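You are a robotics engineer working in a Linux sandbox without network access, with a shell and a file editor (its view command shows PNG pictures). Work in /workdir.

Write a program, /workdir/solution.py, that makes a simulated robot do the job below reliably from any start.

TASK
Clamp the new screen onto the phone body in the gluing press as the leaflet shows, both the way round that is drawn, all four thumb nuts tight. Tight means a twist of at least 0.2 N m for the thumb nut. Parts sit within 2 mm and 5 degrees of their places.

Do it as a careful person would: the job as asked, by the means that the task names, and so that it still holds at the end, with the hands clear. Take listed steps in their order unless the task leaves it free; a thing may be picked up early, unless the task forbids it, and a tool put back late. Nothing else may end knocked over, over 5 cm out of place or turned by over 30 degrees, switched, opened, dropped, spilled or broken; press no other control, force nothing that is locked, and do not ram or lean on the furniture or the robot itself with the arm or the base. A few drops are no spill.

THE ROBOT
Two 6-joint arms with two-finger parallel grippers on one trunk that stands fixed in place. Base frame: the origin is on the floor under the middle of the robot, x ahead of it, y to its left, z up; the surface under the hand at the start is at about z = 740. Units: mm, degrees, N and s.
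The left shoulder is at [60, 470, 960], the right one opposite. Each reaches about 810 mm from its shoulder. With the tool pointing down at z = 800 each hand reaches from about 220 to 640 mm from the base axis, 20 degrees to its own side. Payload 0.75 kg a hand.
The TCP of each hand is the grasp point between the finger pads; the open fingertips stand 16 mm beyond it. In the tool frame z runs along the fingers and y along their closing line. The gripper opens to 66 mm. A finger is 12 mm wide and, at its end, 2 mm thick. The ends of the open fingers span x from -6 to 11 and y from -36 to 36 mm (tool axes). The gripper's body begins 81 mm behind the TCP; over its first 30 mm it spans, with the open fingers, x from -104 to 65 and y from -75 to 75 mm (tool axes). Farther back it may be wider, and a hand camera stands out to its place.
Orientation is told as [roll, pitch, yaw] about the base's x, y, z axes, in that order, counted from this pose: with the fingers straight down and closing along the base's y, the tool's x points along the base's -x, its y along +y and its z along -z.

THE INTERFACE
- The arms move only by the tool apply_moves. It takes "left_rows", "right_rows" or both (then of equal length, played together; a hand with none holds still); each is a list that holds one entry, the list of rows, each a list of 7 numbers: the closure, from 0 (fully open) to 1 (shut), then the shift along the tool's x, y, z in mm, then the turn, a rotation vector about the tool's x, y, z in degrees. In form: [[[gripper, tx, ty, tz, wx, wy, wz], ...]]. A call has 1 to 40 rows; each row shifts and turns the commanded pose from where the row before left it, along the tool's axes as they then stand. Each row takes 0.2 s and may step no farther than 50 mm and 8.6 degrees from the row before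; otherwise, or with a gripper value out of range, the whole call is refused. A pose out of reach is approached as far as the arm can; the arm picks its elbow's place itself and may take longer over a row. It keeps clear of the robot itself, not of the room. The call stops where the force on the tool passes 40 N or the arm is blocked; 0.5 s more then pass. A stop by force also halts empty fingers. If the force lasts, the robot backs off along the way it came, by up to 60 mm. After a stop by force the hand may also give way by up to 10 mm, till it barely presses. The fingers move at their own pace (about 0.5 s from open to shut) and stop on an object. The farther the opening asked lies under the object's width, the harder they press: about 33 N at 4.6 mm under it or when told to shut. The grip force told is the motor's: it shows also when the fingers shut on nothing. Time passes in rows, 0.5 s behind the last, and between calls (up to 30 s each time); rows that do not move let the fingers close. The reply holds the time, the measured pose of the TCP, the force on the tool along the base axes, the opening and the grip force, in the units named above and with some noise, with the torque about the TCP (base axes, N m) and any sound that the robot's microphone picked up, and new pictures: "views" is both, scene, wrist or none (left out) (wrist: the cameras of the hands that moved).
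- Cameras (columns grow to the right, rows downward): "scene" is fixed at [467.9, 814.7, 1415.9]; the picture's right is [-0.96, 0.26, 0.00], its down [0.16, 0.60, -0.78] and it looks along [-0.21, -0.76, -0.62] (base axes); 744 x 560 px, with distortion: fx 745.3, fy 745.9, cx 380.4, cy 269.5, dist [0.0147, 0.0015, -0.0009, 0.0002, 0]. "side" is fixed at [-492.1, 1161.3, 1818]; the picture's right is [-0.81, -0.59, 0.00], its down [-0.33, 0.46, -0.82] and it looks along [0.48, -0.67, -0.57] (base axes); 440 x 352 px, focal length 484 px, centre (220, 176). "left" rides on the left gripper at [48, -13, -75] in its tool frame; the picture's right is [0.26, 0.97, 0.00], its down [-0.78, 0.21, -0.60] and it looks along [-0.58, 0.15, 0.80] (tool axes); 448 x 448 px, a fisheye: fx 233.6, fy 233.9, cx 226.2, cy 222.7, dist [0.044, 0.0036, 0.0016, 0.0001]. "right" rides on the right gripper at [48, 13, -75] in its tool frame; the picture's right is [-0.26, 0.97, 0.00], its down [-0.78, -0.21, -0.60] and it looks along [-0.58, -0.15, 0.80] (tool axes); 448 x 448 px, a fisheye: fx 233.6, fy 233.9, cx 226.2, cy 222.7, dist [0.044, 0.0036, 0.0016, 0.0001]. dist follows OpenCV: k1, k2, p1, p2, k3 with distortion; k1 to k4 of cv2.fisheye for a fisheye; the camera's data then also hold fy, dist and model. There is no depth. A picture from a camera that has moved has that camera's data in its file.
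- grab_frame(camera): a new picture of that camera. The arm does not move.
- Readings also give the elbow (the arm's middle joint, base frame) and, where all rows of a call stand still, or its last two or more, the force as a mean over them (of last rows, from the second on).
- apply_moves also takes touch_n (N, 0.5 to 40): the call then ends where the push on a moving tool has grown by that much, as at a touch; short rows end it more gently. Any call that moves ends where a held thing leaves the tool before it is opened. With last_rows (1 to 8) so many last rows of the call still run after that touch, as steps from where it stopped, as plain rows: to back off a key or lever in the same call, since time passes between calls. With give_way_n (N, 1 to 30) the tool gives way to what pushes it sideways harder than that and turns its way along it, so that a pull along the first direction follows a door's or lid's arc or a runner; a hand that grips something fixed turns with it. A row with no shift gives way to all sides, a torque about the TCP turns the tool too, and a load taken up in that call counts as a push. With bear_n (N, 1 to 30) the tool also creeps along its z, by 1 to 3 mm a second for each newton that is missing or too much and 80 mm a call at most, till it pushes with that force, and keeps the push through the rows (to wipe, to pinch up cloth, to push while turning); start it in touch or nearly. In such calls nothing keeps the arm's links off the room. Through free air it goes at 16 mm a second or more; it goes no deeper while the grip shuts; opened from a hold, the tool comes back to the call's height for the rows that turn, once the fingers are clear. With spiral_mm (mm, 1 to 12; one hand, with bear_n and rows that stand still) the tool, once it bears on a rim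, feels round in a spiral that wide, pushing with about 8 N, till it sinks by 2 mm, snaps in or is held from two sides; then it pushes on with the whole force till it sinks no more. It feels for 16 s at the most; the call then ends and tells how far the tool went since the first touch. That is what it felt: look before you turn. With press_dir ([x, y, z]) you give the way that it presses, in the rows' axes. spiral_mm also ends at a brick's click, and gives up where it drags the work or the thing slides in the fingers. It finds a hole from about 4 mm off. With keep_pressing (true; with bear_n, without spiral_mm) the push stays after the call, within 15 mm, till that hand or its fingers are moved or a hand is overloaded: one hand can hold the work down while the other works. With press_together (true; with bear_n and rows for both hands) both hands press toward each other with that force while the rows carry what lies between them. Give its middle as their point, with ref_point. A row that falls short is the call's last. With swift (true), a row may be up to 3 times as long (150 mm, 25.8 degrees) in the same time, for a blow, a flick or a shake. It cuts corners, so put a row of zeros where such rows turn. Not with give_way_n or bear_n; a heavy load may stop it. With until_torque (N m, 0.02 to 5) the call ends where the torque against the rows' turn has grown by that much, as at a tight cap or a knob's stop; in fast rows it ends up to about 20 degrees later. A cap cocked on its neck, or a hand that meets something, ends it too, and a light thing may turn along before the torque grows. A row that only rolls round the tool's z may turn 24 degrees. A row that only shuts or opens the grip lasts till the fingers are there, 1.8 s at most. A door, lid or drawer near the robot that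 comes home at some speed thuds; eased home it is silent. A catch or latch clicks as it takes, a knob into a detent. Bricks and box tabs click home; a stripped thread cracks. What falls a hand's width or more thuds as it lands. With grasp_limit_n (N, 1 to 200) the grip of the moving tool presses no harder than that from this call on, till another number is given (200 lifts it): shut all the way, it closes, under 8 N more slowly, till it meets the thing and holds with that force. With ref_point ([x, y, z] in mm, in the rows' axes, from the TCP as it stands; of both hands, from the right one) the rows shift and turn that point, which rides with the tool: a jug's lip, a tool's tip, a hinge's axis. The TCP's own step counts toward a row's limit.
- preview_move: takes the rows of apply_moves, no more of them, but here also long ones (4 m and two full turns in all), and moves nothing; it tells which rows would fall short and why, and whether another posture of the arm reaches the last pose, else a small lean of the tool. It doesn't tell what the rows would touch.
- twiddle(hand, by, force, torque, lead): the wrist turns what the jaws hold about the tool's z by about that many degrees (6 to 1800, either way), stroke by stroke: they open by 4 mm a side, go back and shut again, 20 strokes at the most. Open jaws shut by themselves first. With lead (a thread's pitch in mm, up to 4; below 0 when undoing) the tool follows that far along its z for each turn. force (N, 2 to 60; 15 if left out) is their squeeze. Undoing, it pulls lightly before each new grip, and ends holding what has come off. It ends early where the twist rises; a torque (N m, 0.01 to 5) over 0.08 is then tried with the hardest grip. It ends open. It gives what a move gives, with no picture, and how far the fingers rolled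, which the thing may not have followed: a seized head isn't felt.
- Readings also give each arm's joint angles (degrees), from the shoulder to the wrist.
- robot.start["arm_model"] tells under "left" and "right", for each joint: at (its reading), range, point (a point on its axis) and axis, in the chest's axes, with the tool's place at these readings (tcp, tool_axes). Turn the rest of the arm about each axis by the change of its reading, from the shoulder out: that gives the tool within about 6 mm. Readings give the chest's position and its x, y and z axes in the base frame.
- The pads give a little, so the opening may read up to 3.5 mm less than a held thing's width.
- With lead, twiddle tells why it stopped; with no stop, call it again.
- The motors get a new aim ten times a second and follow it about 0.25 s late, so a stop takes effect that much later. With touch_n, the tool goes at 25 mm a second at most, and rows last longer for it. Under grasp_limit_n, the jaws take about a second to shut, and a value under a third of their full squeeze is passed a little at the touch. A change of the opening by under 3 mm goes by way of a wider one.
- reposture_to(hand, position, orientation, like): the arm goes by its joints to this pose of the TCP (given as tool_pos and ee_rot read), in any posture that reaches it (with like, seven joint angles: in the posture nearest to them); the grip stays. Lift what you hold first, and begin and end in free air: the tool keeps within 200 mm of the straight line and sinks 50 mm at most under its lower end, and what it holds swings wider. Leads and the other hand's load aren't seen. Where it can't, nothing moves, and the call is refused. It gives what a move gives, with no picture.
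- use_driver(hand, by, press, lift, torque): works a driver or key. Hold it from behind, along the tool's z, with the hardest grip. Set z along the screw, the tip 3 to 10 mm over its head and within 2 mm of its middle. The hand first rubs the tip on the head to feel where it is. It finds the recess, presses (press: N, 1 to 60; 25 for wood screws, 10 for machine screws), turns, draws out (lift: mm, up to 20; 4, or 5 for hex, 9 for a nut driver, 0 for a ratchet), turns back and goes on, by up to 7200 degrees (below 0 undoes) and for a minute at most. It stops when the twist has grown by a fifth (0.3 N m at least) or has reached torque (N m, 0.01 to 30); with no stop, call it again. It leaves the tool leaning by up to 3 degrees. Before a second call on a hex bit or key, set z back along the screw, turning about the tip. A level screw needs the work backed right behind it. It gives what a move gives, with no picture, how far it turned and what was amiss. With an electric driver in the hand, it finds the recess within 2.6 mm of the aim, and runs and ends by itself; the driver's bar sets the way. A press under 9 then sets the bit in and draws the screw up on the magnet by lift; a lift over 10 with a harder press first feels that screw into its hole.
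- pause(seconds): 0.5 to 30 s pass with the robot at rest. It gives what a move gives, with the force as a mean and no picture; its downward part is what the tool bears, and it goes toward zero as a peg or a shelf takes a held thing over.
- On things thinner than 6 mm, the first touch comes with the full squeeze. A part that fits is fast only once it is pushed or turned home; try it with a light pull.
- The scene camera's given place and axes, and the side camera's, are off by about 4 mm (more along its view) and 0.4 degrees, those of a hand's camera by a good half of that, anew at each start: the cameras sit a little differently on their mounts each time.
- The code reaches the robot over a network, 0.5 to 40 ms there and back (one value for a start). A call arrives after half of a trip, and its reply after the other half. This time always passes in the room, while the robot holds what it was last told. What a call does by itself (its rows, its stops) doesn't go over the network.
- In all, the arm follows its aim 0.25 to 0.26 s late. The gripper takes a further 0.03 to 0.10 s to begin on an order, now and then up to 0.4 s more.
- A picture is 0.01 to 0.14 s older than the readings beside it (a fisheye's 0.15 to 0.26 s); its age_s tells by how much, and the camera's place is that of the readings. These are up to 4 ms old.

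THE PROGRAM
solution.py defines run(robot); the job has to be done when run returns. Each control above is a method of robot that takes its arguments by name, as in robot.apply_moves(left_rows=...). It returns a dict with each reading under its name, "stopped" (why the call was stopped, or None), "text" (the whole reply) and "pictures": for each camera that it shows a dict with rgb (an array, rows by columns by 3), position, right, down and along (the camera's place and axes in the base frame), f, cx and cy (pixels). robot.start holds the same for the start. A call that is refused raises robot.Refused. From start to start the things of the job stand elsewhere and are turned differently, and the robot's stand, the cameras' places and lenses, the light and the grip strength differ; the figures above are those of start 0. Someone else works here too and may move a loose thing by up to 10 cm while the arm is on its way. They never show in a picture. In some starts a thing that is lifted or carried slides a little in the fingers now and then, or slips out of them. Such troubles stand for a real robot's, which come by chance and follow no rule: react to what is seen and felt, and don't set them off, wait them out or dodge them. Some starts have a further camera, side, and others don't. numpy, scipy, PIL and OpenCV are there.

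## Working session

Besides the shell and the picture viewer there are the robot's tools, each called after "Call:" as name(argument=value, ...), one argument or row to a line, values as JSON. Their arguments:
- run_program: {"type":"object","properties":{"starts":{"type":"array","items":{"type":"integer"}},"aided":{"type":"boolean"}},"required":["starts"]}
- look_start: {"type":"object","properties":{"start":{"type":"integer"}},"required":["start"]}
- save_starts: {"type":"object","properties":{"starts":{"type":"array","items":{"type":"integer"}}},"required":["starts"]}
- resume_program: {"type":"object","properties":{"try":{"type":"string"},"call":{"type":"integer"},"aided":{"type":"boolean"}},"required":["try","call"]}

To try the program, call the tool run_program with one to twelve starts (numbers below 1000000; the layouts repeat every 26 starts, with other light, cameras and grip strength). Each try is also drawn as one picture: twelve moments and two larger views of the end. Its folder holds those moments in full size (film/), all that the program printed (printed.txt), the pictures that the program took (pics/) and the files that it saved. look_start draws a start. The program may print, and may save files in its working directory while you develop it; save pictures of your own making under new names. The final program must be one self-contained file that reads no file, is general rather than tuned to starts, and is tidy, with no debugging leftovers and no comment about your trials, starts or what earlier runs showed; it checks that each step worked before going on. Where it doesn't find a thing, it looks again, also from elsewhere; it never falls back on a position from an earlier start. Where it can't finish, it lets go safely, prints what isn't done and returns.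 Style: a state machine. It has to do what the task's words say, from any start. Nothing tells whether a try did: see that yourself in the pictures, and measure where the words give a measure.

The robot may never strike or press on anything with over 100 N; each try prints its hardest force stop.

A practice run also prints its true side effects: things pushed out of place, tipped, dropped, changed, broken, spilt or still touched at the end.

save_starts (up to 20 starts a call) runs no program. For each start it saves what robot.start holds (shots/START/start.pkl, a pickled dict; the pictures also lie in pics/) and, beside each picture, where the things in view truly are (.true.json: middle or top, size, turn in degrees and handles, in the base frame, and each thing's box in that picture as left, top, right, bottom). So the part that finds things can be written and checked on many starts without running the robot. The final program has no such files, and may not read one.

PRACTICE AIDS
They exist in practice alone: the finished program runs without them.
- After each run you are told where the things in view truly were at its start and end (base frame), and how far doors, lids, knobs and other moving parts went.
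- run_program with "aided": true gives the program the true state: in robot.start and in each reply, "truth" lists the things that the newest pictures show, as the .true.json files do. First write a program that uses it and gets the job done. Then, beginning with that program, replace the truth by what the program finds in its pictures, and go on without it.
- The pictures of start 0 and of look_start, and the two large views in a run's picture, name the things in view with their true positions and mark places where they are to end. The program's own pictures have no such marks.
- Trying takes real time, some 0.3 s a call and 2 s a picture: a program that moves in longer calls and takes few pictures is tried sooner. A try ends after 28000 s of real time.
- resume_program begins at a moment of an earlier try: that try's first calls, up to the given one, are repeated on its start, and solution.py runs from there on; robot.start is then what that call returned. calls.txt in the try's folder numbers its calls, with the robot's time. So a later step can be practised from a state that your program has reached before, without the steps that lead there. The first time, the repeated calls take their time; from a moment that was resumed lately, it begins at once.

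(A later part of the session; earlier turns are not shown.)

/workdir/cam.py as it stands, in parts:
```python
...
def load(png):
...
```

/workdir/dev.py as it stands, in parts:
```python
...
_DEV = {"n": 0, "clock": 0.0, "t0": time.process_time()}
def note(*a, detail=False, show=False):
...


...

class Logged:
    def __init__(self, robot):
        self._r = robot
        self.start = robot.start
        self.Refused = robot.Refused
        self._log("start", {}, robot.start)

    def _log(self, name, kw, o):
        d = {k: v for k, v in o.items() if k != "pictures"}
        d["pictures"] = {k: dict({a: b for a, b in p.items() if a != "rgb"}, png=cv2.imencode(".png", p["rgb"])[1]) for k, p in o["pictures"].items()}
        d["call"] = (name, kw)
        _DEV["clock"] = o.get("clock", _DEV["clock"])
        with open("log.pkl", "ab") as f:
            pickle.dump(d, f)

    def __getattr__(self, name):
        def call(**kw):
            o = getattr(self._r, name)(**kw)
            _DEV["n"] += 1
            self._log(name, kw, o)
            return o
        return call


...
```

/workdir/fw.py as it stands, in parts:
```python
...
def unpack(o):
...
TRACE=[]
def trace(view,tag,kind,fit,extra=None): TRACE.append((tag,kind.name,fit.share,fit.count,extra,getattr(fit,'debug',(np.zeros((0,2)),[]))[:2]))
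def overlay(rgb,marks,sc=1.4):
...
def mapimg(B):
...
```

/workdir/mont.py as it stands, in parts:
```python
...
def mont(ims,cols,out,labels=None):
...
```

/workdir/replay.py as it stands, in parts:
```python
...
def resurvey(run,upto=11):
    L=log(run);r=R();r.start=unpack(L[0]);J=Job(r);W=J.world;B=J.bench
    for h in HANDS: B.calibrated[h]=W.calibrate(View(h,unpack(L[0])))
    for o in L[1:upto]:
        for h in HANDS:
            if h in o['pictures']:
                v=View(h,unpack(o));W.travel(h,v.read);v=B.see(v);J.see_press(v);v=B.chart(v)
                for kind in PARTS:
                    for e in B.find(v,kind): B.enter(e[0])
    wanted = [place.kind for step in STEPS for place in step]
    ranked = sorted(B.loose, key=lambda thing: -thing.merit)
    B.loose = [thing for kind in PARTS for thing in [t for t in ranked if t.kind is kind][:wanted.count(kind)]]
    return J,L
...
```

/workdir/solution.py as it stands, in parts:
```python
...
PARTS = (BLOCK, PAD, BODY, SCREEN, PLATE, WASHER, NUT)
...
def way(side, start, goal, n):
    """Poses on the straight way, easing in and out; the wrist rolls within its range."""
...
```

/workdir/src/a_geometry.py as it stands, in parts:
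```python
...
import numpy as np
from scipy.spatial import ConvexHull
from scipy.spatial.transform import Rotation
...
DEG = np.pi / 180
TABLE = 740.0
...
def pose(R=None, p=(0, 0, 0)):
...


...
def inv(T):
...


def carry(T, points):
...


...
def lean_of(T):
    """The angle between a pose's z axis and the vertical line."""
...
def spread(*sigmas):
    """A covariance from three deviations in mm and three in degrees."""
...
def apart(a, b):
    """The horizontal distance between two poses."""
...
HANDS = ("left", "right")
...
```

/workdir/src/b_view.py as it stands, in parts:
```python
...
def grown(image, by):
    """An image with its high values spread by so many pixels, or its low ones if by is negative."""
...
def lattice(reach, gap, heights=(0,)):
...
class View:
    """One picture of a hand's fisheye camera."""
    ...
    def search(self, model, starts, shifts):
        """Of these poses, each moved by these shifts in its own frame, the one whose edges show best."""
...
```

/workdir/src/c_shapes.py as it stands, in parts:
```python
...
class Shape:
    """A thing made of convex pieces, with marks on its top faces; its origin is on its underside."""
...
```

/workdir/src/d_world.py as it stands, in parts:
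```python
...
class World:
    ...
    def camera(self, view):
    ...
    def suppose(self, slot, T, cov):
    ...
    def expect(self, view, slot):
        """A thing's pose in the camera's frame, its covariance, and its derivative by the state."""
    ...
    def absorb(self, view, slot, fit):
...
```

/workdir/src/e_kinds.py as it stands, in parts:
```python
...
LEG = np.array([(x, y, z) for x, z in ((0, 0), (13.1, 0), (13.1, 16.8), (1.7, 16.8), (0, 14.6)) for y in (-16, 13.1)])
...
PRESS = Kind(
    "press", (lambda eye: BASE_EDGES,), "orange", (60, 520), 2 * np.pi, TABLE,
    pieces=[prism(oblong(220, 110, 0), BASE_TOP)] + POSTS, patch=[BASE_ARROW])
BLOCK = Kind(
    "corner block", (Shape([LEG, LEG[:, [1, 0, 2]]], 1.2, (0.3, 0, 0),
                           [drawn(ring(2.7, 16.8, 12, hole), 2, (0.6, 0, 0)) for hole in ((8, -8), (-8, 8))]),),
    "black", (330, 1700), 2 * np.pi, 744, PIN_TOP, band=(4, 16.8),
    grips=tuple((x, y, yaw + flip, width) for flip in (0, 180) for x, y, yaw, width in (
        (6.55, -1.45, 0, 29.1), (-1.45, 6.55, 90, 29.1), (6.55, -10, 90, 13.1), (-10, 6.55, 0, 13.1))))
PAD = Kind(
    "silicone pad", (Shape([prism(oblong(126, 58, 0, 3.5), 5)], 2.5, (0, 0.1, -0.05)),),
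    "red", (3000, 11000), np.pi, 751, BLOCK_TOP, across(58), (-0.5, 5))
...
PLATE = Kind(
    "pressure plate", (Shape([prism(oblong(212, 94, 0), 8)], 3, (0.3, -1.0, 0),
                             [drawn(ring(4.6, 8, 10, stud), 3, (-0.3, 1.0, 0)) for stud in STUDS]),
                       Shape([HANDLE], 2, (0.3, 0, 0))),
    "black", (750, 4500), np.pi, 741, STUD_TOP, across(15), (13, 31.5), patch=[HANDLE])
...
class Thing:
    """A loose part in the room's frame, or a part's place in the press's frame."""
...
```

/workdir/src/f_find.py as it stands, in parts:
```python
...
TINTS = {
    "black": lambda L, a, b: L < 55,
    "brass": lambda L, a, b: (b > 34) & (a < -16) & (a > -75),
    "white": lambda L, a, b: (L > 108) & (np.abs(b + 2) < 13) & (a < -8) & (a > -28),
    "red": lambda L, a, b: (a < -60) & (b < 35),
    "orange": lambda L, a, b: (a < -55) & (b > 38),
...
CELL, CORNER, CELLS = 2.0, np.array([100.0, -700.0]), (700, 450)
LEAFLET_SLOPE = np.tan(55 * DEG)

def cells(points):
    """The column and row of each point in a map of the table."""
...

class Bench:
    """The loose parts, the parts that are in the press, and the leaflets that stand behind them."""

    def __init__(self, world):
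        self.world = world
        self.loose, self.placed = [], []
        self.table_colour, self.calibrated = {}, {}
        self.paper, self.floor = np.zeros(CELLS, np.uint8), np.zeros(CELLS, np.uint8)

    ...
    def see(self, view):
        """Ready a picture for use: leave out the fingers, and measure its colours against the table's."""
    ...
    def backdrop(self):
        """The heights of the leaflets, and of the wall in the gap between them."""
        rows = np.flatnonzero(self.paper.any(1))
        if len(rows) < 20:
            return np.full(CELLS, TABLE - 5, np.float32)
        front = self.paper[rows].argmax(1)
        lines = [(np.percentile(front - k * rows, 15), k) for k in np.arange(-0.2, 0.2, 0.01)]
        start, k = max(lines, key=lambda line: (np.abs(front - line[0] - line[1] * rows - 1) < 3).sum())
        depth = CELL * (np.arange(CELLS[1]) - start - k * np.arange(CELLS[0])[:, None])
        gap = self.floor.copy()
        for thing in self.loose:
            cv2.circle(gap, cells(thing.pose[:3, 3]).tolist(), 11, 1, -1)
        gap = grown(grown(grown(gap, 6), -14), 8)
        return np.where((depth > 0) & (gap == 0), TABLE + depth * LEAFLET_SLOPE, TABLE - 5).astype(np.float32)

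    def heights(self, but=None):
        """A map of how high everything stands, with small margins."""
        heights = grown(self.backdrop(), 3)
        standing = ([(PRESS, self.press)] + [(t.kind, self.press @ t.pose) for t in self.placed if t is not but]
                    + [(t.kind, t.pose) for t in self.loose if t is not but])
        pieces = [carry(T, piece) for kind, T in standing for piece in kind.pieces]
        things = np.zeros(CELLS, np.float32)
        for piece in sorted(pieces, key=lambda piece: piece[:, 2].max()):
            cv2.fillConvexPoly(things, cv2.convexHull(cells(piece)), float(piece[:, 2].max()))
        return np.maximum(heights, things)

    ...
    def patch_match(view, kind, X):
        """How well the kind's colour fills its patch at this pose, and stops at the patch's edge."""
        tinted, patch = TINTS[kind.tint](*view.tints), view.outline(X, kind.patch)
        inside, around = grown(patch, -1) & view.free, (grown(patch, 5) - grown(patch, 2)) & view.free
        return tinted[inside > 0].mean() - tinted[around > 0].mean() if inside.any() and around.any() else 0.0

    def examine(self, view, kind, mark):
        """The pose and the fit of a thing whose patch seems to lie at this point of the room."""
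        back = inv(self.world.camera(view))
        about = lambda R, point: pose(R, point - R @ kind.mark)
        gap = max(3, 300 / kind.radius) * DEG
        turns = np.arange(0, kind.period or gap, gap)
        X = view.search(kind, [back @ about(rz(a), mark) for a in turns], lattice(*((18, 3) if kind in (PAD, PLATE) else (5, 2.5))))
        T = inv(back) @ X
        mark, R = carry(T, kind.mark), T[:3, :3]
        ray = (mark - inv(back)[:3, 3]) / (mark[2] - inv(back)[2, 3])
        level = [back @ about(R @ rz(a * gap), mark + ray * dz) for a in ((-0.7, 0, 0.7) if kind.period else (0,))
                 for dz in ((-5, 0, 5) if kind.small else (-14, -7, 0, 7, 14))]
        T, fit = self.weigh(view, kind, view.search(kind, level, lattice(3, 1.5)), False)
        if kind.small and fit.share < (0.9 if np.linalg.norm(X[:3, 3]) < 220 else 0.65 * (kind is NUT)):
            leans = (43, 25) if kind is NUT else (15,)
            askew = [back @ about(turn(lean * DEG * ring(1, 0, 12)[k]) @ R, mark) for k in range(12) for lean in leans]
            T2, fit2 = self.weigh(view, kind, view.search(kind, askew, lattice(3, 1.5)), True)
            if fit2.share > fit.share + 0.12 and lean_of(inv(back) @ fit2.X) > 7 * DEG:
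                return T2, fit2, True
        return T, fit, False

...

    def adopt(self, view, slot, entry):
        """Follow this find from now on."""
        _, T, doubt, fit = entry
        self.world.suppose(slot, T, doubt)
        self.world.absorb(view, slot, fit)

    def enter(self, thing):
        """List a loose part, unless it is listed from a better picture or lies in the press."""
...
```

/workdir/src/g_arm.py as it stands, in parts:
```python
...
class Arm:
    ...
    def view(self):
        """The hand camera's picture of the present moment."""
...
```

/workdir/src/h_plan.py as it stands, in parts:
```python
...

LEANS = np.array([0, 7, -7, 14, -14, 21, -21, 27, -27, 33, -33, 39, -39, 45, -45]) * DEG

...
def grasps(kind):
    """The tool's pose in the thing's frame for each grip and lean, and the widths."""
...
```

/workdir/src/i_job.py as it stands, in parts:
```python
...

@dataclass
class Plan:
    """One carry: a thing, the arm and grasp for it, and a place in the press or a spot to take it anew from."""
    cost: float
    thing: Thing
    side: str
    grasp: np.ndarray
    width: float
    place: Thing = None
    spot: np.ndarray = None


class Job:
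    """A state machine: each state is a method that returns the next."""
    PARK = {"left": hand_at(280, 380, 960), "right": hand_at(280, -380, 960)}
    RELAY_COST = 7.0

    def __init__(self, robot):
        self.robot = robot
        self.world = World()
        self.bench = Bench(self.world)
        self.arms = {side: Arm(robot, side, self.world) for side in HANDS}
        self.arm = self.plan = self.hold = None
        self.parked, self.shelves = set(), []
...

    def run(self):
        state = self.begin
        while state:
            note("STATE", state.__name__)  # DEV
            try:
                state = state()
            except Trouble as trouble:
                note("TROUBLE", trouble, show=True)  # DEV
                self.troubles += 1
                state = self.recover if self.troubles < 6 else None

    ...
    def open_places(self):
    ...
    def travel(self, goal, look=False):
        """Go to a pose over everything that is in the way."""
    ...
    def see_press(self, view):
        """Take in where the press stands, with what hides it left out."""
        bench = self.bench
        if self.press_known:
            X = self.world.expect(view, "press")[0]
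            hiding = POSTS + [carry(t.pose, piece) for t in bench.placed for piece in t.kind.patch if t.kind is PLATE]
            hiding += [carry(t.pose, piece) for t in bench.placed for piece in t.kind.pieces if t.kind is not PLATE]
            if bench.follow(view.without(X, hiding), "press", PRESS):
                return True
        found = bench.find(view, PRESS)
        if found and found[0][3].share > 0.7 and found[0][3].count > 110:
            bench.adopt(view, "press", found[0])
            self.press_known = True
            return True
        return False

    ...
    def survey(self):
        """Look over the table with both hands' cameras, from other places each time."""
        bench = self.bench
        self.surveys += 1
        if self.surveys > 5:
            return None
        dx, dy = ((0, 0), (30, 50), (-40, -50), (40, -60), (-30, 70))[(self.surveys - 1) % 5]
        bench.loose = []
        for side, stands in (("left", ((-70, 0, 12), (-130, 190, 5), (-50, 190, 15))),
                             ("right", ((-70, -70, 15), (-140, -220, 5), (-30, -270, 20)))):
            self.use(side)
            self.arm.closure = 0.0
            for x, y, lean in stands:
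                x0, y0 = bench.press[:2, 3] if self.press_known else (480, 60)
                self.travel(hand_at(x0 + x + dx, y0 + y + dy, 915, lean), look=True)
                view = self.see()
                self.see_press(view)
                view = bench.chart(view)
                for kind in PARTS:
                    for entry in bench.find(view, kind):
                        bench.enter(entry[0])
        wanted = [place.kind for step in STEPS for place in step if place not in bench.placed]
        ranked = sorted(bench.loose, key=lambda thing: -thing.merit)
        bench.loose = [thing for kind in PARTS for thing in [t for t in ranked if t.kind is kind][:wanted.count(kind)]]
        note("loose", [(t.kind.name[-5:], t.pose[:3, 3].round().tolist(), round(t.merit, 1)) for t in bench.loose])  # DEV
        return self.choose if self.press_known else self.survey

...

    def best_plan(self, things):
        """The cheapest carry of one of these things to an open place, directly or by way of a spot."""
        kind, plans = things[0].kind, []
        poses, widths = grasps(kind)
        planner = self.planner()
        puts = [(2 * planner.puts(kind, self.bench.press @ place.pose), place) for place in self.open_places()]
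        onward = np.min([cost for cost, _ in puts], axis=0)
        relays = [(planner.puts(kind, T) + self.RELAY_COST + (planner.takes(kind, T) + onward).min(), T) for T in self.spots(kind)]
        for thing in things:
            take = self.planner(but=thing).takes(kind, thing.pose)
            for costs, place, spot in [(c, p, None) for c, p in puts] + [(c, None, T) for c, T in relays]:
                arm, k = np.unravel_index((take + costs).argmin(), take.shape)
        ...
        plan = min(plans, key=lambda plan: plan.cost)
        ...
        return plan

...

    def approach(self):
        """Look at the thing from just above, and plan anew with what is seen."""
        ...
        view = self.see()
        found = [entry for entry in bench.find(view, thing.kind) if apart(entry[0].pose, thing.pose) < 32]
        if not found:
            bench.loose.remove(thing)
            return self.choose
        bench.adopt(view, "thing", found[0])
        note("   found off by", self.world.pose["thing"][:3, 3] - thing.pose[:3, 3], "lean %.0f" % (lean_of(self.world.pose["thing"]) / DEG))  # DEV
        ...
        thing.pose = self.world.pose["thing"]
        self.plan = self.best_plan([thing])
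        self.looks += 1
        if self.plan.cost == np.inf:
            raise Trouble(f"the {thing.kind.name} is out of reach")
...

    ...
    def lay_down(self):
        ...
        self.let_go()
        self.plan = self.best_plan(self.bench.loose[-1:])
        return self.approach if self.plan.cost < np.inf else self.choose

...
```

View /workdir/v/s.png

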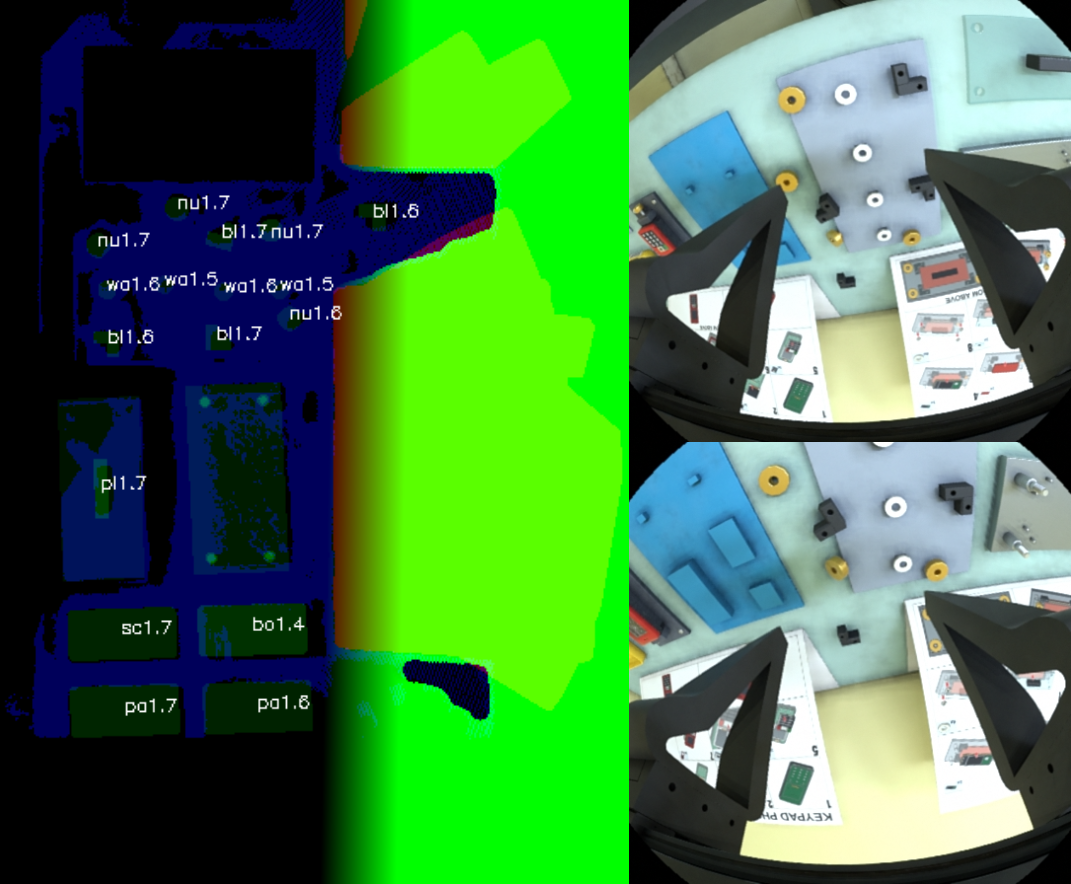

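```bash
cd /workdir; python - <<'E'
s=open('src/f_find.py').read()
a=s.index("        depth = CELL * (np.arange(CELLS[1])");b=s.index("    def heights(")
s=s[:a]+'''        row, column = np.indices(CELLS)
        depth = CELL * (column - start - k * row)
        lane = np.clip(np.round(row + k * depth / CELL), 0, CELLS[0] - 1).astype(int)
        bare = self.floor.copy()
        for thing in self.loose:
            cv2.circle(bare, cells(thing.pose[:3, 3]).tolist(), 11, 1, -1)
        near = (depth > 16) & (depth < 50)
        gap = (np.bincount(lane[near], bare[near], CELLS[0]) > 4).astype(np.uint8)[:, None]
        gap = grown(grown(grown(gap, 8), -24), 16)[lane, 0] & (depth < WALL_DEPTH)
        return np.where((depth > 0) & (gap == 0), TABLE + depth * LEAFLET_SLOPE, TABLE - 5).astype(np.float32)

'''+s[b:]
s=s.replace("LEAFLET_SLOPE = np.tan(55 * DEG)","LEAFLET_SLOPE, WALL_DEPTH = np.tan(55 * DEG), 170.0")
s=s.replace('''        """How well the kind's colour fills its patch at this pose, and stops at the patch's edge."""''','''        """How well the kind's colour fills its patch at this pose, and how far it runs on round the patch."""''')
s=s.replace("return tinted[inside > 0].mean() - tinted[around > 0].mean() if inside.any() and around.any() else 0.0","return (tinted[inside > 0].mean(), tinted[around > 0].mean()) if inside.any() and around.any() else (0.0, 0.0)")
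s=s.replace('''    def examine(self, view, kind, mark):
        """The pose and the fit of a thing whose patch seems to lie at this point of the room."""
''','''    def examine(self, view, kind, mark, reach, rest):
        """A find of a thing whose patch lies within reach of this point of the room, and the patch's match."""
''')
s=s.replace("lattice(*((18, 3) if kind in (PAD, PLATE) else (5, 2.5))))","lattice(reach, 2.5))")
s=s.replace("T, fit = self.weigh(view, kind, view.search(kind, level, lattice(3, 1.5)), False)","T, doubt, fit = self.weigh(view, kind, view.search(kind, level, lattice(3, 1.5)), rest, 0.7)")
a=s.index("            T2, fit2 = self.weigh");b=s.index("    def adopt(")
s=s[:a]+'''            other = self.weigh(view, kind, view.search(kind, askew, lattice(3, 1.5)), rest, 10)
            if other[2].share > fit.share + 0.12 and lean_of(inv(back) @ other[2].X) > 7 * DEG:
                T, doubt, fit = other
        inside, around = self.patch_match(view, kind, fit.X)
        trace(view, "find", kind, fit, inside - around)  # DEV
        merit = fit.share + inside - around - np.linalg.norm(fit.X[:3, 3]) / 1000
        return Find(Thing(kind, inv(back) @ fit.X, merit), T, doubt, fit, inside, around)

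    def weigh(self, view, kind, X, rest, lean):
        """Fit a thing from this start, knowing only about how high it rests and how far it may lean."""
        T = self.world.camera(view) @ X
        T[2, 3] = rest
        doubt = spread(15, 15, 0.2, 0.1, 0.1, 6) if kind is PRESS else spread(15, 15, 5, lean, lean, 6 if kind.period else 0.01)
        self.world.suppose("thing", T, doubt)
        X0, S, _ = self.world.expect(view, "thing")
        return T, doubt, view.fit(kind, X0, S, X, (4, 3, 2, 2))

    def find(self, view, kind):
        """The things of this kind that the view shows, the clearest first."""
        ground, usable, area = self.ground(view, kind.rest + kind.mark[2])
        count, label = cv2.connectedComponents((TINTS[kind.tint](*view.tints) & usable).astype(np.uint8))
        total, finds = np.bincount(label.ravel(), area.ravel(), count), []
        for k in np.flatnonzero((total[1:] > kind.area[0]) & (total[1:] < kind.area[1])) + 1:
            mark = np.average(ground[label == k], 0, area[label == k])
            if 180 < mark[0] < 800 and abs(mark[1]) < 600:
                find = self.examine(view, kind, mark, 18 if kind in (PAD, PLATE) else 5, kind.rest)
                match = find.inside - find.around
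                if find.fit.count > 20 and find.fit.share > 0.55 and match > 0.5 and find.fit.share + match > 1.3:
                    finds.append(find)
        return sorted(finds, key=lambda find: -find.thing.merit)

    def locate(self, view, thing):
        """A find of a listed thing from close by, or None."""
        kind = thing.kind
        find = self.examine(view, kind, carry(thing.pose, kind.mark), 23, max(thing.pose[2, 3], kind.rest))
        if find.fit.count > 30 and find.fit.share > 0.55 and find.fit.share + find.inside > 1.35:
            return find
        return next((find for find in self.find(view, kind) if apart(find.thing.pose, thing.pose) < 32), None)

'''+s[b:]
s=s.replace('''    def adopt(self, view, slot, entry):
        """Follow this find from now on."""
        _, T, doubt, fit = entry
        self.world.suppose(slot, T, doubt)
        self.world.absorb(view, slot, fit)''','''    def adopt(self, view, slot, find):
        """Follow this find from now on."""
        self.world.suppose(slot, find.guess, find.doubt)
        self.world.absorb(view, slot, find.fit)''')
s=s.replace('''class Bench:''','''@dataclass
class Find:
    """A thing seen in a picture: the guess that the fit began from, and how its colour fills and surrounds it."""
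    thing: Thing
    guess: np.ndarray
    doubt: np.ndarray
    fit: Fit
    inside: float
    around: float


class Bench:''')
open('src/f_find.py','w').write(s)

s=open('src/e_kinds.py').read()
s=s.replace("Shape([LEG, LEG[:, [1, 0, 2]]], 1.2, (0.3, 0, 0),","Shape([LEG, LEG[:, [1, 0, 2]]], 1.2, (0.5, 0, 0),")
open('src/e_kinds.py','w').write(s)

s=open('src/i_job.py').read()
s=s.replace("found[0][3].share > 0.7 and found[0][3].count > 110","found[0].fit.share > 0.7 and found[0].fit.count > 110")
s=s.replace('''                    for entry in bench.find(view, kind):
                        bench.enter(entry[0])''','''                    for find in bench.find(view, kind):
                        bench.enter(find.thing)''')
s=s.replace('''        found = [entry for entry in bench.find(view, thing.kind) if apart(entry[0].pose, thing.pose) < 32]
        if not found:
            bench.loose.remove(thing)
            return self.choose
        bench.adopt(view, "thing", found[0])''','''        find = bench.locate(view, thing)
        if not find:
            bench.loose.remove(thing)
            return self.choose
        bench.adopt(view, "thing", find)''')
open('src/i_job.py','w').write(s)
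E
sed -i 's/for e in B.find(v,kind): B.enter(e\[0\])/for e in B.find(v,kind): B.enter(e.thing)/' replay.py t33.py
cat > t34.py <<'E'
exec(open('replay.py').read().split("if __name__")[0])
J,L=resurvey('008_start16');B=J.bench;ims=[]
for n,p in ((34,(490,-266)),(60,(407,-137)),(68,(492,-266)),(69,(416,-130)),(110,(492,-266)),(119,(492,-266))):
    o=unpack(L[n]);h=[h for h in HANDS if h in o['pictures']][0];v=View(h,o);J.world.travel(h,v.read);v=B.see(v);TRACE.clear();t0=time.time()
    th=min([t for t in B.loose if t.kind is BLOCK],key=lambda t:np.hypot(*(t.pose[:2,3]-p)))
    f=B.locate(v,th);print(n,f and (f.thing.pose[:3,3],round(f.fit.share,2),f.inside,f.around),time.time()-t0)
    ims.append(overlay(v.lens['rgb'],[(*t[5],'%.2f'%t[2]) for t in TRACE[:1]],1.1))
ims[-1]=cv2.resize(mapimg(B),ims[0].shape[:2])
mont(ims,3,'v/s.png')
E
python t34.py
```

```text
34 (array([ 486.01, -261.36,  743.67]), np.float64(0.85), np.float64(1.0), np.float64(0.3699248120300752)) 0.3376898765563965
60 (array([ 413.73, -131.29,  744.07]), np.float64(0.91), np.float64(1.0), np.float64(0.5680119581464873)) 0.22754645347595215
68 (array([ 486.76, -262.57,  744.74]), np.float64(0.65), np.float64(1.0), np.float64(0.5945945945945946)) 0.26540660858154297
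69 (array([ 410.28, -128.07,  742.71]), np.float64(0.81), np.float64(0.9770114942528736), np.float64(0.3447782546494993)) 0.23545193672180176
110 (array([ 486.45, -262.58,  744.6 ]), np.float64(0.78), np.float64(0.9993924665856622), np.float64(0.552870090634441)) 0.25214552879333496
119 (array([ 487.29, -262.11,  744.6 ]), np.float64(0.6), np.float64(1.0), np.float64(0.6388059701492538)) 0.255138635635376
```

View /workdir/v/s.png

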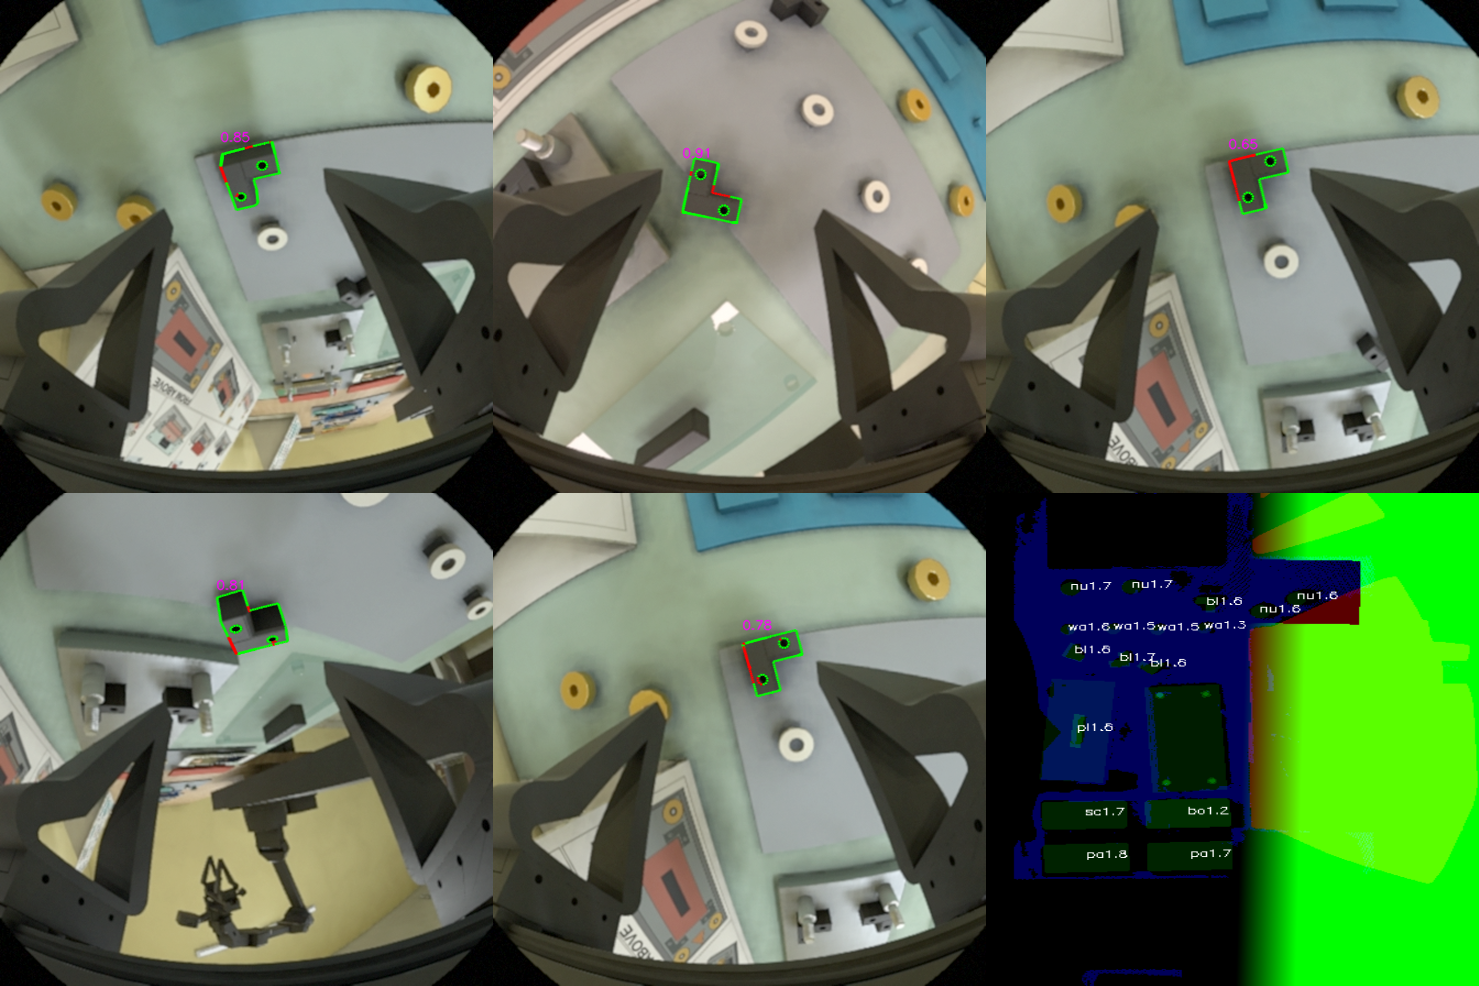

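```bash
cd /workdir; python - <<'E'
s=open('src/i_job.py').read()
a=s.index("    def best_plan(");b=s.index("    def approach(")
s=s[:a]+'''    def best_plan(self, first=None):
        """Share out the step's things among its places; gives the carry of first, or else the cheapest."""
        places, planner = self.open_places(), self.planner()
        kind = places[0].kind
        poses, widths = grasps(kind)
        things = [thing for thing in self.bench.loose if thing.kind is kind]
        takes = [self.planner(but=thing).takes(kind, thing.pose) for thing in things]
        puts = [2 * planner.puts(kind, self.bench.press @ place.pose) for place in places]
        spots = [(T, planner.puts(kind, T) + self.RELAY_COST, planner.takes(kind, T)) for T in self.spots(kind)]

        def carry_of(i, j):
            ways = [(takes[i] + puts[j], places[j], None)]
            ways += [(takes[i] + down + (up + puts[j]).min(), None, T) for T, down, up in spots]
            costs, place, spot = min(ways, key=lambda way: way[0].min())
            arm, k = np.unravel_index(costs.argmin(), costs.shape)
            return Plan(min(costs.min(), NEVER), things[i], HANDS[arm], poses[k], widths[k], place, spot)

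        table = [[carry_of(i, j) for j in range(len(places))] for i in range(len(things))]
        costs = [[plan.cost - 2 * NEVER * (plan.thing is first) for plan in row] for row in table]
        plan = min((table[i][j] for i, j in zip(*linear_sum_assignment(costs))), key=lambda p: (p.thing is not first, p.cost))
        note("plan", kind.name, plan.thing.pose[:3, 3], plan.side, "cost %.1f lean %.0f width %.0f" % (plan.cost, lean_of(plan.grasp) / DEG, plan.width), "place" if plan.place else "spot", (plan.place.pose if plan.place else plan.spot)[:2, 3])  # DEV
        return plan

    def choose(self):
        places = self.open_places()
        if not places:
            return self.finish
        if not any(thing.kind is places[0].kind for thing in self.bench.loose):
            return self.survey
        self.plan, self.looks = self.best_plan(), 0
        return self.approach if self.plan.cost < NEVER else self.survey

'''+s[b:]
s=s.replace("self.plan = self.best_plan([thing])","self.plan = self.best_plan(thing)").replace("if self.plan.cost == np.inf:","if self.plan.cost >= NEVER:")
s=s.replace('''        self.plan = self.best_plan(self.bench.loose[-1:])
        return self.approach if self.plan.cost < np.inf else self.choose''','''        self.plan = self.best_plan(self.bench.loose[-1])
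        return self.approach if self.plan.cost < NEVER else self.choose''')
s=s.replace("RELAY_COST = 7.0","RELAY_COST = 4.0")
s=s.replace('''    def run(self):
        state = self.begin
        while state:
            note("STATE", state.__name__)  # DEV
''','''    def run(self):
        state = self.begin
        state = restore(self) or state  # DEV
        while state:
            snapshot(self, state)  # DEV
''')
s=s.replace("if self.surveys > 5:","if self.surveys > 3:")
open('src/i_job.py','w').write(s)
s=open('src/h_plan.py').read()
s=s.replace("LEANS = np.array","NEVER = 1000.0\nLEANS = np.array")
open('src/h_plan.py','w').write(s)
s=open('src/a_geometry.py').read()
s=s.replace("from scipy.spatial import ConvexHull","from scipy.optimize import linear_sum_assignment\nfrom scipy.spatial import ConvexHull")
open('src/a_geometry.py','w').write(s)
s=open('dev.py').read()
s=s.replace('''class Logged:''','''import io, zlib, base64


def _named():
    named = {"kind " + k.name: k for k in PARTS + (PRESS,)}
    named.update({"place %d %d" % (i, j): p for i, step in enumerate(_ALL_STEPS) for j, p in enumerate(step)})
    named.update({"class " + c.__name__: c for c in (World, Bench, Arm, Thing, Plan)})
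    return named


def snapshot(job, state):
    note("STATE", state.__name__)
    ids = {id(v): k for k, v in _named().items()}
    ids[id(job.robot)] = "robot"

    class P(pickle.Pickler):
        def persistent_id(self, o):
            if isinstance(o, dict) and "pictures" in o and "text" in o:
                return "reply"
            return ids.get(id(o))
    f = io.BytesIO()
    P(f).dump(vars(job))
    with open("snap.pkl", "ab") as g:
        pickle.dump((_DEV["n"], state.__name__, zlib.compress(f.getvalue())), g)


def thaw(job, blob):
    named = dict(_named(), robot=job.robot, reply=job.robot.start)

    class U(pickle.Unpickler):
        def persistent_load(self, k):
            return named[k]
    vars(job).update(U(io.BytesIO(zlib.decompress(blob))).load())


def restore(job):
    if "RESUME" in globals():
        n, state, blob = RESUME
        thaw(job, base64.b64decode(blob))
        for arm in job.arms.values():
            arm.reply = dict(arm.reply, pictures={})
        return getattr(job, state)


class Logged:''')
open('dev.py','w').write(s)
E
cat > build.sh <<'E'
#!/bin/bash
# build.sh [experiment files]: dev build; build.sh final: strips dev lines
cd /workdir
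if [ "$1" = final ]; then cat src/[a-z]_*.py | grep -v '# DEV' > solution.py
else (cat src/[a-z]_*.py; echo; echo "_ALL_STEPS = STEPS"; [ -n "$1" ] && cat "$@"; cat dev.py) > solution.py; fi
python -m pyflakes solution.py 2>/dev/null; python -c "import ast;ast.parse(open('solution.py').read())"
E
cat > mkres.py <<'E'
# mkres.py run n state -> res.py
import sys,pickle,base64,glob
run,n,state=sys.argv[1],int(sys.argv[2]),sys.argv[3]
f=open(glob.glob(f'runs/{run}')[0]+'/snap.pkl','rb')
while True:
    k,s,b=pickle.load(f)
    if (k,s)==(n,state): break
open('res.py','w').write('\nRESUME = %r\n'%((k,s,base64.b64encode(b)),))
E
cat > exp.py <<'E'

STEPS = STEPS[:7]
E
./build.sh exp.py; head -30 runs/008_start16/calls.txt | cut -c1-150
```

```text
1 1.0 s reposture_to
2 1.8 s reposture_to
3 3.2 s apply_moves
4 4.8 s apply_moves
5 12.1 s apply_moves
6 16.5 s apply_moves
7 22.0 s apply_moves
8 25.1 s apply_moves
9 34.0 s apply_moves
10 39.3 s apply_moves
11 45.2 s apply_moves
12 46.8 s apply_moves
13 47.9 s apply_moves
14 48.8 s apply_moves
15 49.8 s apply_moves
16 50.7 s apply_moves
17 51.7 s apply_moves
18 52.6 s apply_moves
19 54.0 s apply_moves
20 57.7 s apply_moves
21 59.0 s apply_moves
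22 60.1 s apply_moves
23 61.0 s apply_moves
24 62.0 s apply_moves
25 62.9 s apply_moves
26 63.9 s apply_moves
27 64.8 s apply_moves
28 65.8 s apply_moves
29 66.7 s apply_moves
30 67.7 s apply_moves
```

Call:
run_program(
  starts=[24,21,8,3],
  aided=true,
)

```text
start 24: the program ran to its end; ended at 347 s after 228 calls; force stops 0; side effects: pr screen is still touched; picture: runs/009_start24/film.png
truly, at the start (base frame, mm): press base middle [431.0, 118.0, 767.0], turned -90.0 degrees; corner block middle [269.0, -52.0, 753.0], turned 66.0 degrees; nylon washer middle [285.0, -119.0, 755.0], turned -90.0 degrees; corner block middle [272.0, -167.0, 753.0], turned 89.0 degrees; nylon washer middle [351.0, -119.0, 755.0], turned -90.0 degrees; corner block middle [346.0, -72.0, 753.0], turned 85.0 degrees; nylon washer middle [417.0, -120.0, 755.0], turned -90.0 degrees; corner block middle [459.0, -80.0, 753.0], turned -168.0 degrees; nylon washer middle [483.0, -120.0, 755.0], turned -90.0 degrees; silicone pad middle [305.0, 369.0, 755.0], turned 4.0 degrees; silicone pad middle [458.0, 379.0, 755.0], turned 4.0 degrees; phone body middle [465.0, 290.0, 757.0], turned -176.0 degrees; new screen middle [311.0, 279.0, 754.0], turned -176.0 degrees; pressure plate middle [270.0, 92.0, 756.0], turned -88.0 degrees; thumb nut middle [333.0, -188.0, 750.0], turned 153.0 degrees; thumb nut middle [659.0, -161.0, 747.0], turned 78.0 degrees
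truly, at the end (base frame, mm): press base middle [431.0, 118.0, 767.0], turned -90.0 degrees; corner block middle [460.0, 180.0, 762.0], turned 0.0 degrees; nylon washer middle [285.0, -119.0, 755.0], turned -90.0 degrees; corner block middle [402.0, 56.0, 762.0], turned -180.0 degrees; nylon washer middle [351.0, -119.0, 755.0], turned -90.0 degrees; corner block middle [403.0, 180.0, 762.0], turned 90.0 degrees; nylon washer middle [417.0, -120.0, 755.0], turned -90.0 degrees; corner block middle [459.0, 56.0, 762.0], turned -91.0 degrees; nylon washer middle [483.0, -120.0, 755.0], turned -90.0 degrees; silicone pad middle [305.0, 369.0, 755.0], turned 4.0 degrees; silicone pad middle [431.0, 117.0, 756.0], turned -90.0 degrees; phone body middle [431.0, 118.0, 763.0], turned -90.0 degrees; new screen middle [432.0, 116.0, 815.0], turned -91.0 degrees; pressure plate middle [270.0, 92.0, 756.0], turned -88.0 degrees; thumb nut middle [332.0, -188.0, 750.0], turned 154.0 degrees; thumb nut middle [659.0, -161.0, 747.0], turned 78.0 degrees
227 346s TROUBLE the screen does not go into its place
cpu 64 s

start 21: the program ran to its end; ended at 420 s after 297 calls; force stops 0; side effects: pr screen is still touched; picture: runs/009_start21/film.png
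truly, at the start (base frame, mm): press base middle [434.0, 59.0, 767.0], turned -93.0 degrees; corner block middle [280.0, -99.0, 753.0], turned -90.0 degrees; nylon washer middle [281.0, -162.0, 755.0], turned -90.0 degrees; corner block middle [410.0, -228.0, 753.0], turned 15.0 degrees; nylon washer middle [347.0, -162.0, 755.0], turned -90.0 degrees; corner block middle [414.0, -101.0, 753.0], turned 90.0 degrees; nylon washer middle [413.0, -162.0, 755.0], turned -90.0 degrees; corner block middle [583.0, -249.0, 748.0], turned -91.0 degrees; nylon washer middle [479.0, -162.0, 755.0], turned -90.0 degrees; silicone pad middle [306.0, 335.0, 755.0], turned -2.0 degrees; silicone pad middle [460.0, 329.0, 755.0], turned -2.0 degrees; phone body middle [457.0, 239.0, 757.0], turned 178.0 degrees; new screen middle [303.0, 245.0, 754.0], turned 178.0 degrees; pressure plate middle [277.0, 74.0, 756.0], turned -92.0 degrees; thumb nut middle [468.0, -231.0, 750.0], turned -124.0 degrees; thumb nut middle [270.0, -213.0, 752.0], turned 167.0 degrees
truly, at the end (base frame, mm): press base middle [434.0, 59.0, 767.0], turned -93.0 degrees; corner block middle [409.0, 123.0, 762.0], turned 87.0 degrees; nylon washer middle [281.0, -162.0, 755.0], turned -90.0 degrees; corner block middle [459.0, -5.0, 762.0], turned -93.0 degrees; nylon washer middle [347.0, -162.0, 755.0], turned -90.0 degrees; corner block middle [403.0, -2.0, 762.0], turned 177.0 degrees; nylon washer middle [413.0, -162.0, 755.0], turned -90.0 degrees; corner block middle [466.0, 120.0, 762.0], turned -3.0 degrees; nylon washer middle [479.0, -162.0, 755.0], turned -90.0 degrees; silicone pad middle [306.0, 335.0, 755.0], turned -2.0 degrees; silicone pad middle [433.0, 60.0, 756.0], turned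 -93.0 degrees; phone body middle [434.0, 58.0, 763.0], turned -93.0 degrees; new screen middle [433.0, 58.0, 814.0], turned -93.0 degrees; pressure plate middle [277.0, 74.0, 756.0], turned -92.0 degrees; thumb nut middle [468.0, -231.0, 750.0], turned -124.0 degrees; thumb nut middle [270.0, -213.0, 752.0], turned 167.0 degrees
296 419s TROUBLE the screen does not go into its place
cpu 66 s

start 8: the program ran to its end; ended at 301 s after 132 calls; force stops 0; side effects: none; picture: runs/009_start8/film.png
truly, at the start (base frame, mm): press base middle [438.0, 117.0, 767.0], turned 92.0 degrees; corner block middle [367.0, -162.0, 753.0], turned -70.0 degrees; nylon washer middle [285.0, -101.0, 755.0], turned -93.0 degrees; corner block middle [619.0, -144.0, 748.0], turned 142.0 degrees; nylon washer middle [351.0, -104.0, 755.0], turned -93.0 degrees; corner block middle [391.0, -64.0, 753.0], turned -167.0 degrees; nylon washer middle [416.0, -107.0, 755.0], turned -93.0 degrees; corner block middle [496.0, -35.0, 753.0], turned -33.0 degrees; nylon washer middle [482.0, -110.0, 755.0], turned -93.0 degrees; silicone pad middle [296.0, 376.0, 755.0], turned -1.0 degrees; silicone pad middle [450.0, 373.0, 755.0], turned -1.0 degrees; phone body middle [449.0, 283.0, 757.0], turned 179.0 degrees; new screen middle [295.0, 286.0, 754.0], turned 179.0 degrees; pressure plate middle [303.0, 120.0, 756.0], turned -90.0 degrees; thumb nut middle [264.0, -204.0, 747.0], turned 13.0 degrees; thumb nut middle [437.0, -69.0, 752.0], turned -180.0 degrees
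truly, at the end (base frame, mm): press base middle [438.0, 117.0, 767.0], turned 92.0 degrees; corner block middle [307.0, 51.0, 756.0], turned -179.0 degrees; nylon washer middle [284.0, -101.0, 755.0], turned -93.0 degrees; corner block middle [412.0, 53.0, 762.0], turned -178.0 degrees; nylon washer middle [350.0, -105.0, 755.0], turned -93.0 degrees; corner block middle [464.0, 180.0, 762.0], turned 2.0 degrees; nylon washer middle [416.0, -108.0, 755.0], turned -93.0 degrees; corner block middle [468.0, 56.0, 762.0], turned -88.0 degrees; nylon washer middle [481.0, -111.0, 755.0], turned -93.0 degrees; silicone pad middle [296.0, 376.0, 755.0], turned -1.0 degrees; silicone pad middle [450.0, 373.0, 755.0], turned -1.0 degrees; phone body middle [449.0, 283.0, 757.0], turned 179.0 degrees; new screen middle [295.0, 286.0, 754.0], turned 179.0 degrees; pressure plate middle [303.0, 120.0, 756.0], turned -90.0 degrees; thumb nut middle [264.0, -204.0, 747.0], turned 13.0 degrees; thumb nut middle [437.0, -70.0, 752.0], turned -180.0 degrees
cpu 106 s

start 3: the program ran to its end; ended at 383 s after 233 calls; force stops 0; side effects: pr screen is still touched; picture: runs/009_start3/film.png
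truly, at the start (base frame, mm): press base middle [465.0, 22.0, 767.0], turned -87.0 degrees; corner block middle [286.0, -277.0, 753.0], turned 137.0 degrees; nylon washer middle [281.0, -212.0, 755.0], turned -90.0 degrees; corner block middle [441.0, -303.0, 748.0], turned -27.0 degrees; nylon washer middle [347.0, -212.0, 755.0], turned -90.0 degrees; corner block middle [359.0, -300.0, 748.0], turned 57.0 degrees; nylon washer middle [413.0, -212.0, 755.0], turned -90.0 degrees; corner block middle [426.0, -128.0, 753.0], turned -29.0 degrees; nylon washer middle [479.0, -212.0, 755.0], turned -90.0 degrees; silicone pad middle [308.0, 275.0, 755.0], turned 0.0 degrees; silicone pad middle [462.0, 275.0, 755.0], turned 0.0 degrees; phone body middle [462.0, 185.0, 757.0], turned -180.0 degrees; new screen middle [308.0, 185.0, 754.0], turned -180.0 degrees; pressure plate middle [267.0, 12.0, 756.0], turned -88.0 degrees; thumb nut middle [617.0, -313.0, 747.0], turned -114.0 degrees; thumb nut middle [552.0, -288.0, 747.0], turned 148.0 degrees
truly, at the end (base frame, mm): press base middle [465.0, 22.0, 767.0], turned -87.0 degrees; corner block middle [440.0, -41.0, 762.0], turned -177.0 degrees; nylon washer middle [281.0, -212.0, 755.0], turned -90.0 degrees; corner block middle [434.0, 83.0, 762.0], turned 93.0 degrees; nylon washer middle [347.0, -212.0, 755.0], turned -90.0 degrees; corner block middle [497.0, -39.0, 763.0], turned -87.0 degrees; nylon washer middle [413.0, -212.0, 755.0], turned -90.0 degrees; corner block middle [491.0, 86.0, 763.0], turned 3.0 degrees; nylon washer middle [479.0, -212.0, 755.0], turned -90.0 degrees; silicone pad middle [308.0, 275.0, 755.0], turned 0.0 degrees; silicone pad middle [466.0, 21.0, 756.0], turned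 -88.0 degrees; phone body middle [466.0, 21.0, 763.0], turned -87.0 degrees; new screen middle [466.0, 22.0, 815.0], turned -87.0 degrees; pressure plate middle [267.0, 12.0, 756.0], turned -88.0 degrees; thumb nut middle [617.0, -313.0, 747.0], turned -114.0 degrees; thumb nut middle [552.0, -288.0, 747.0], turned 148.0 degrees
232 381s TROUBLE the screen does not go into its place
cpu 84 s
```

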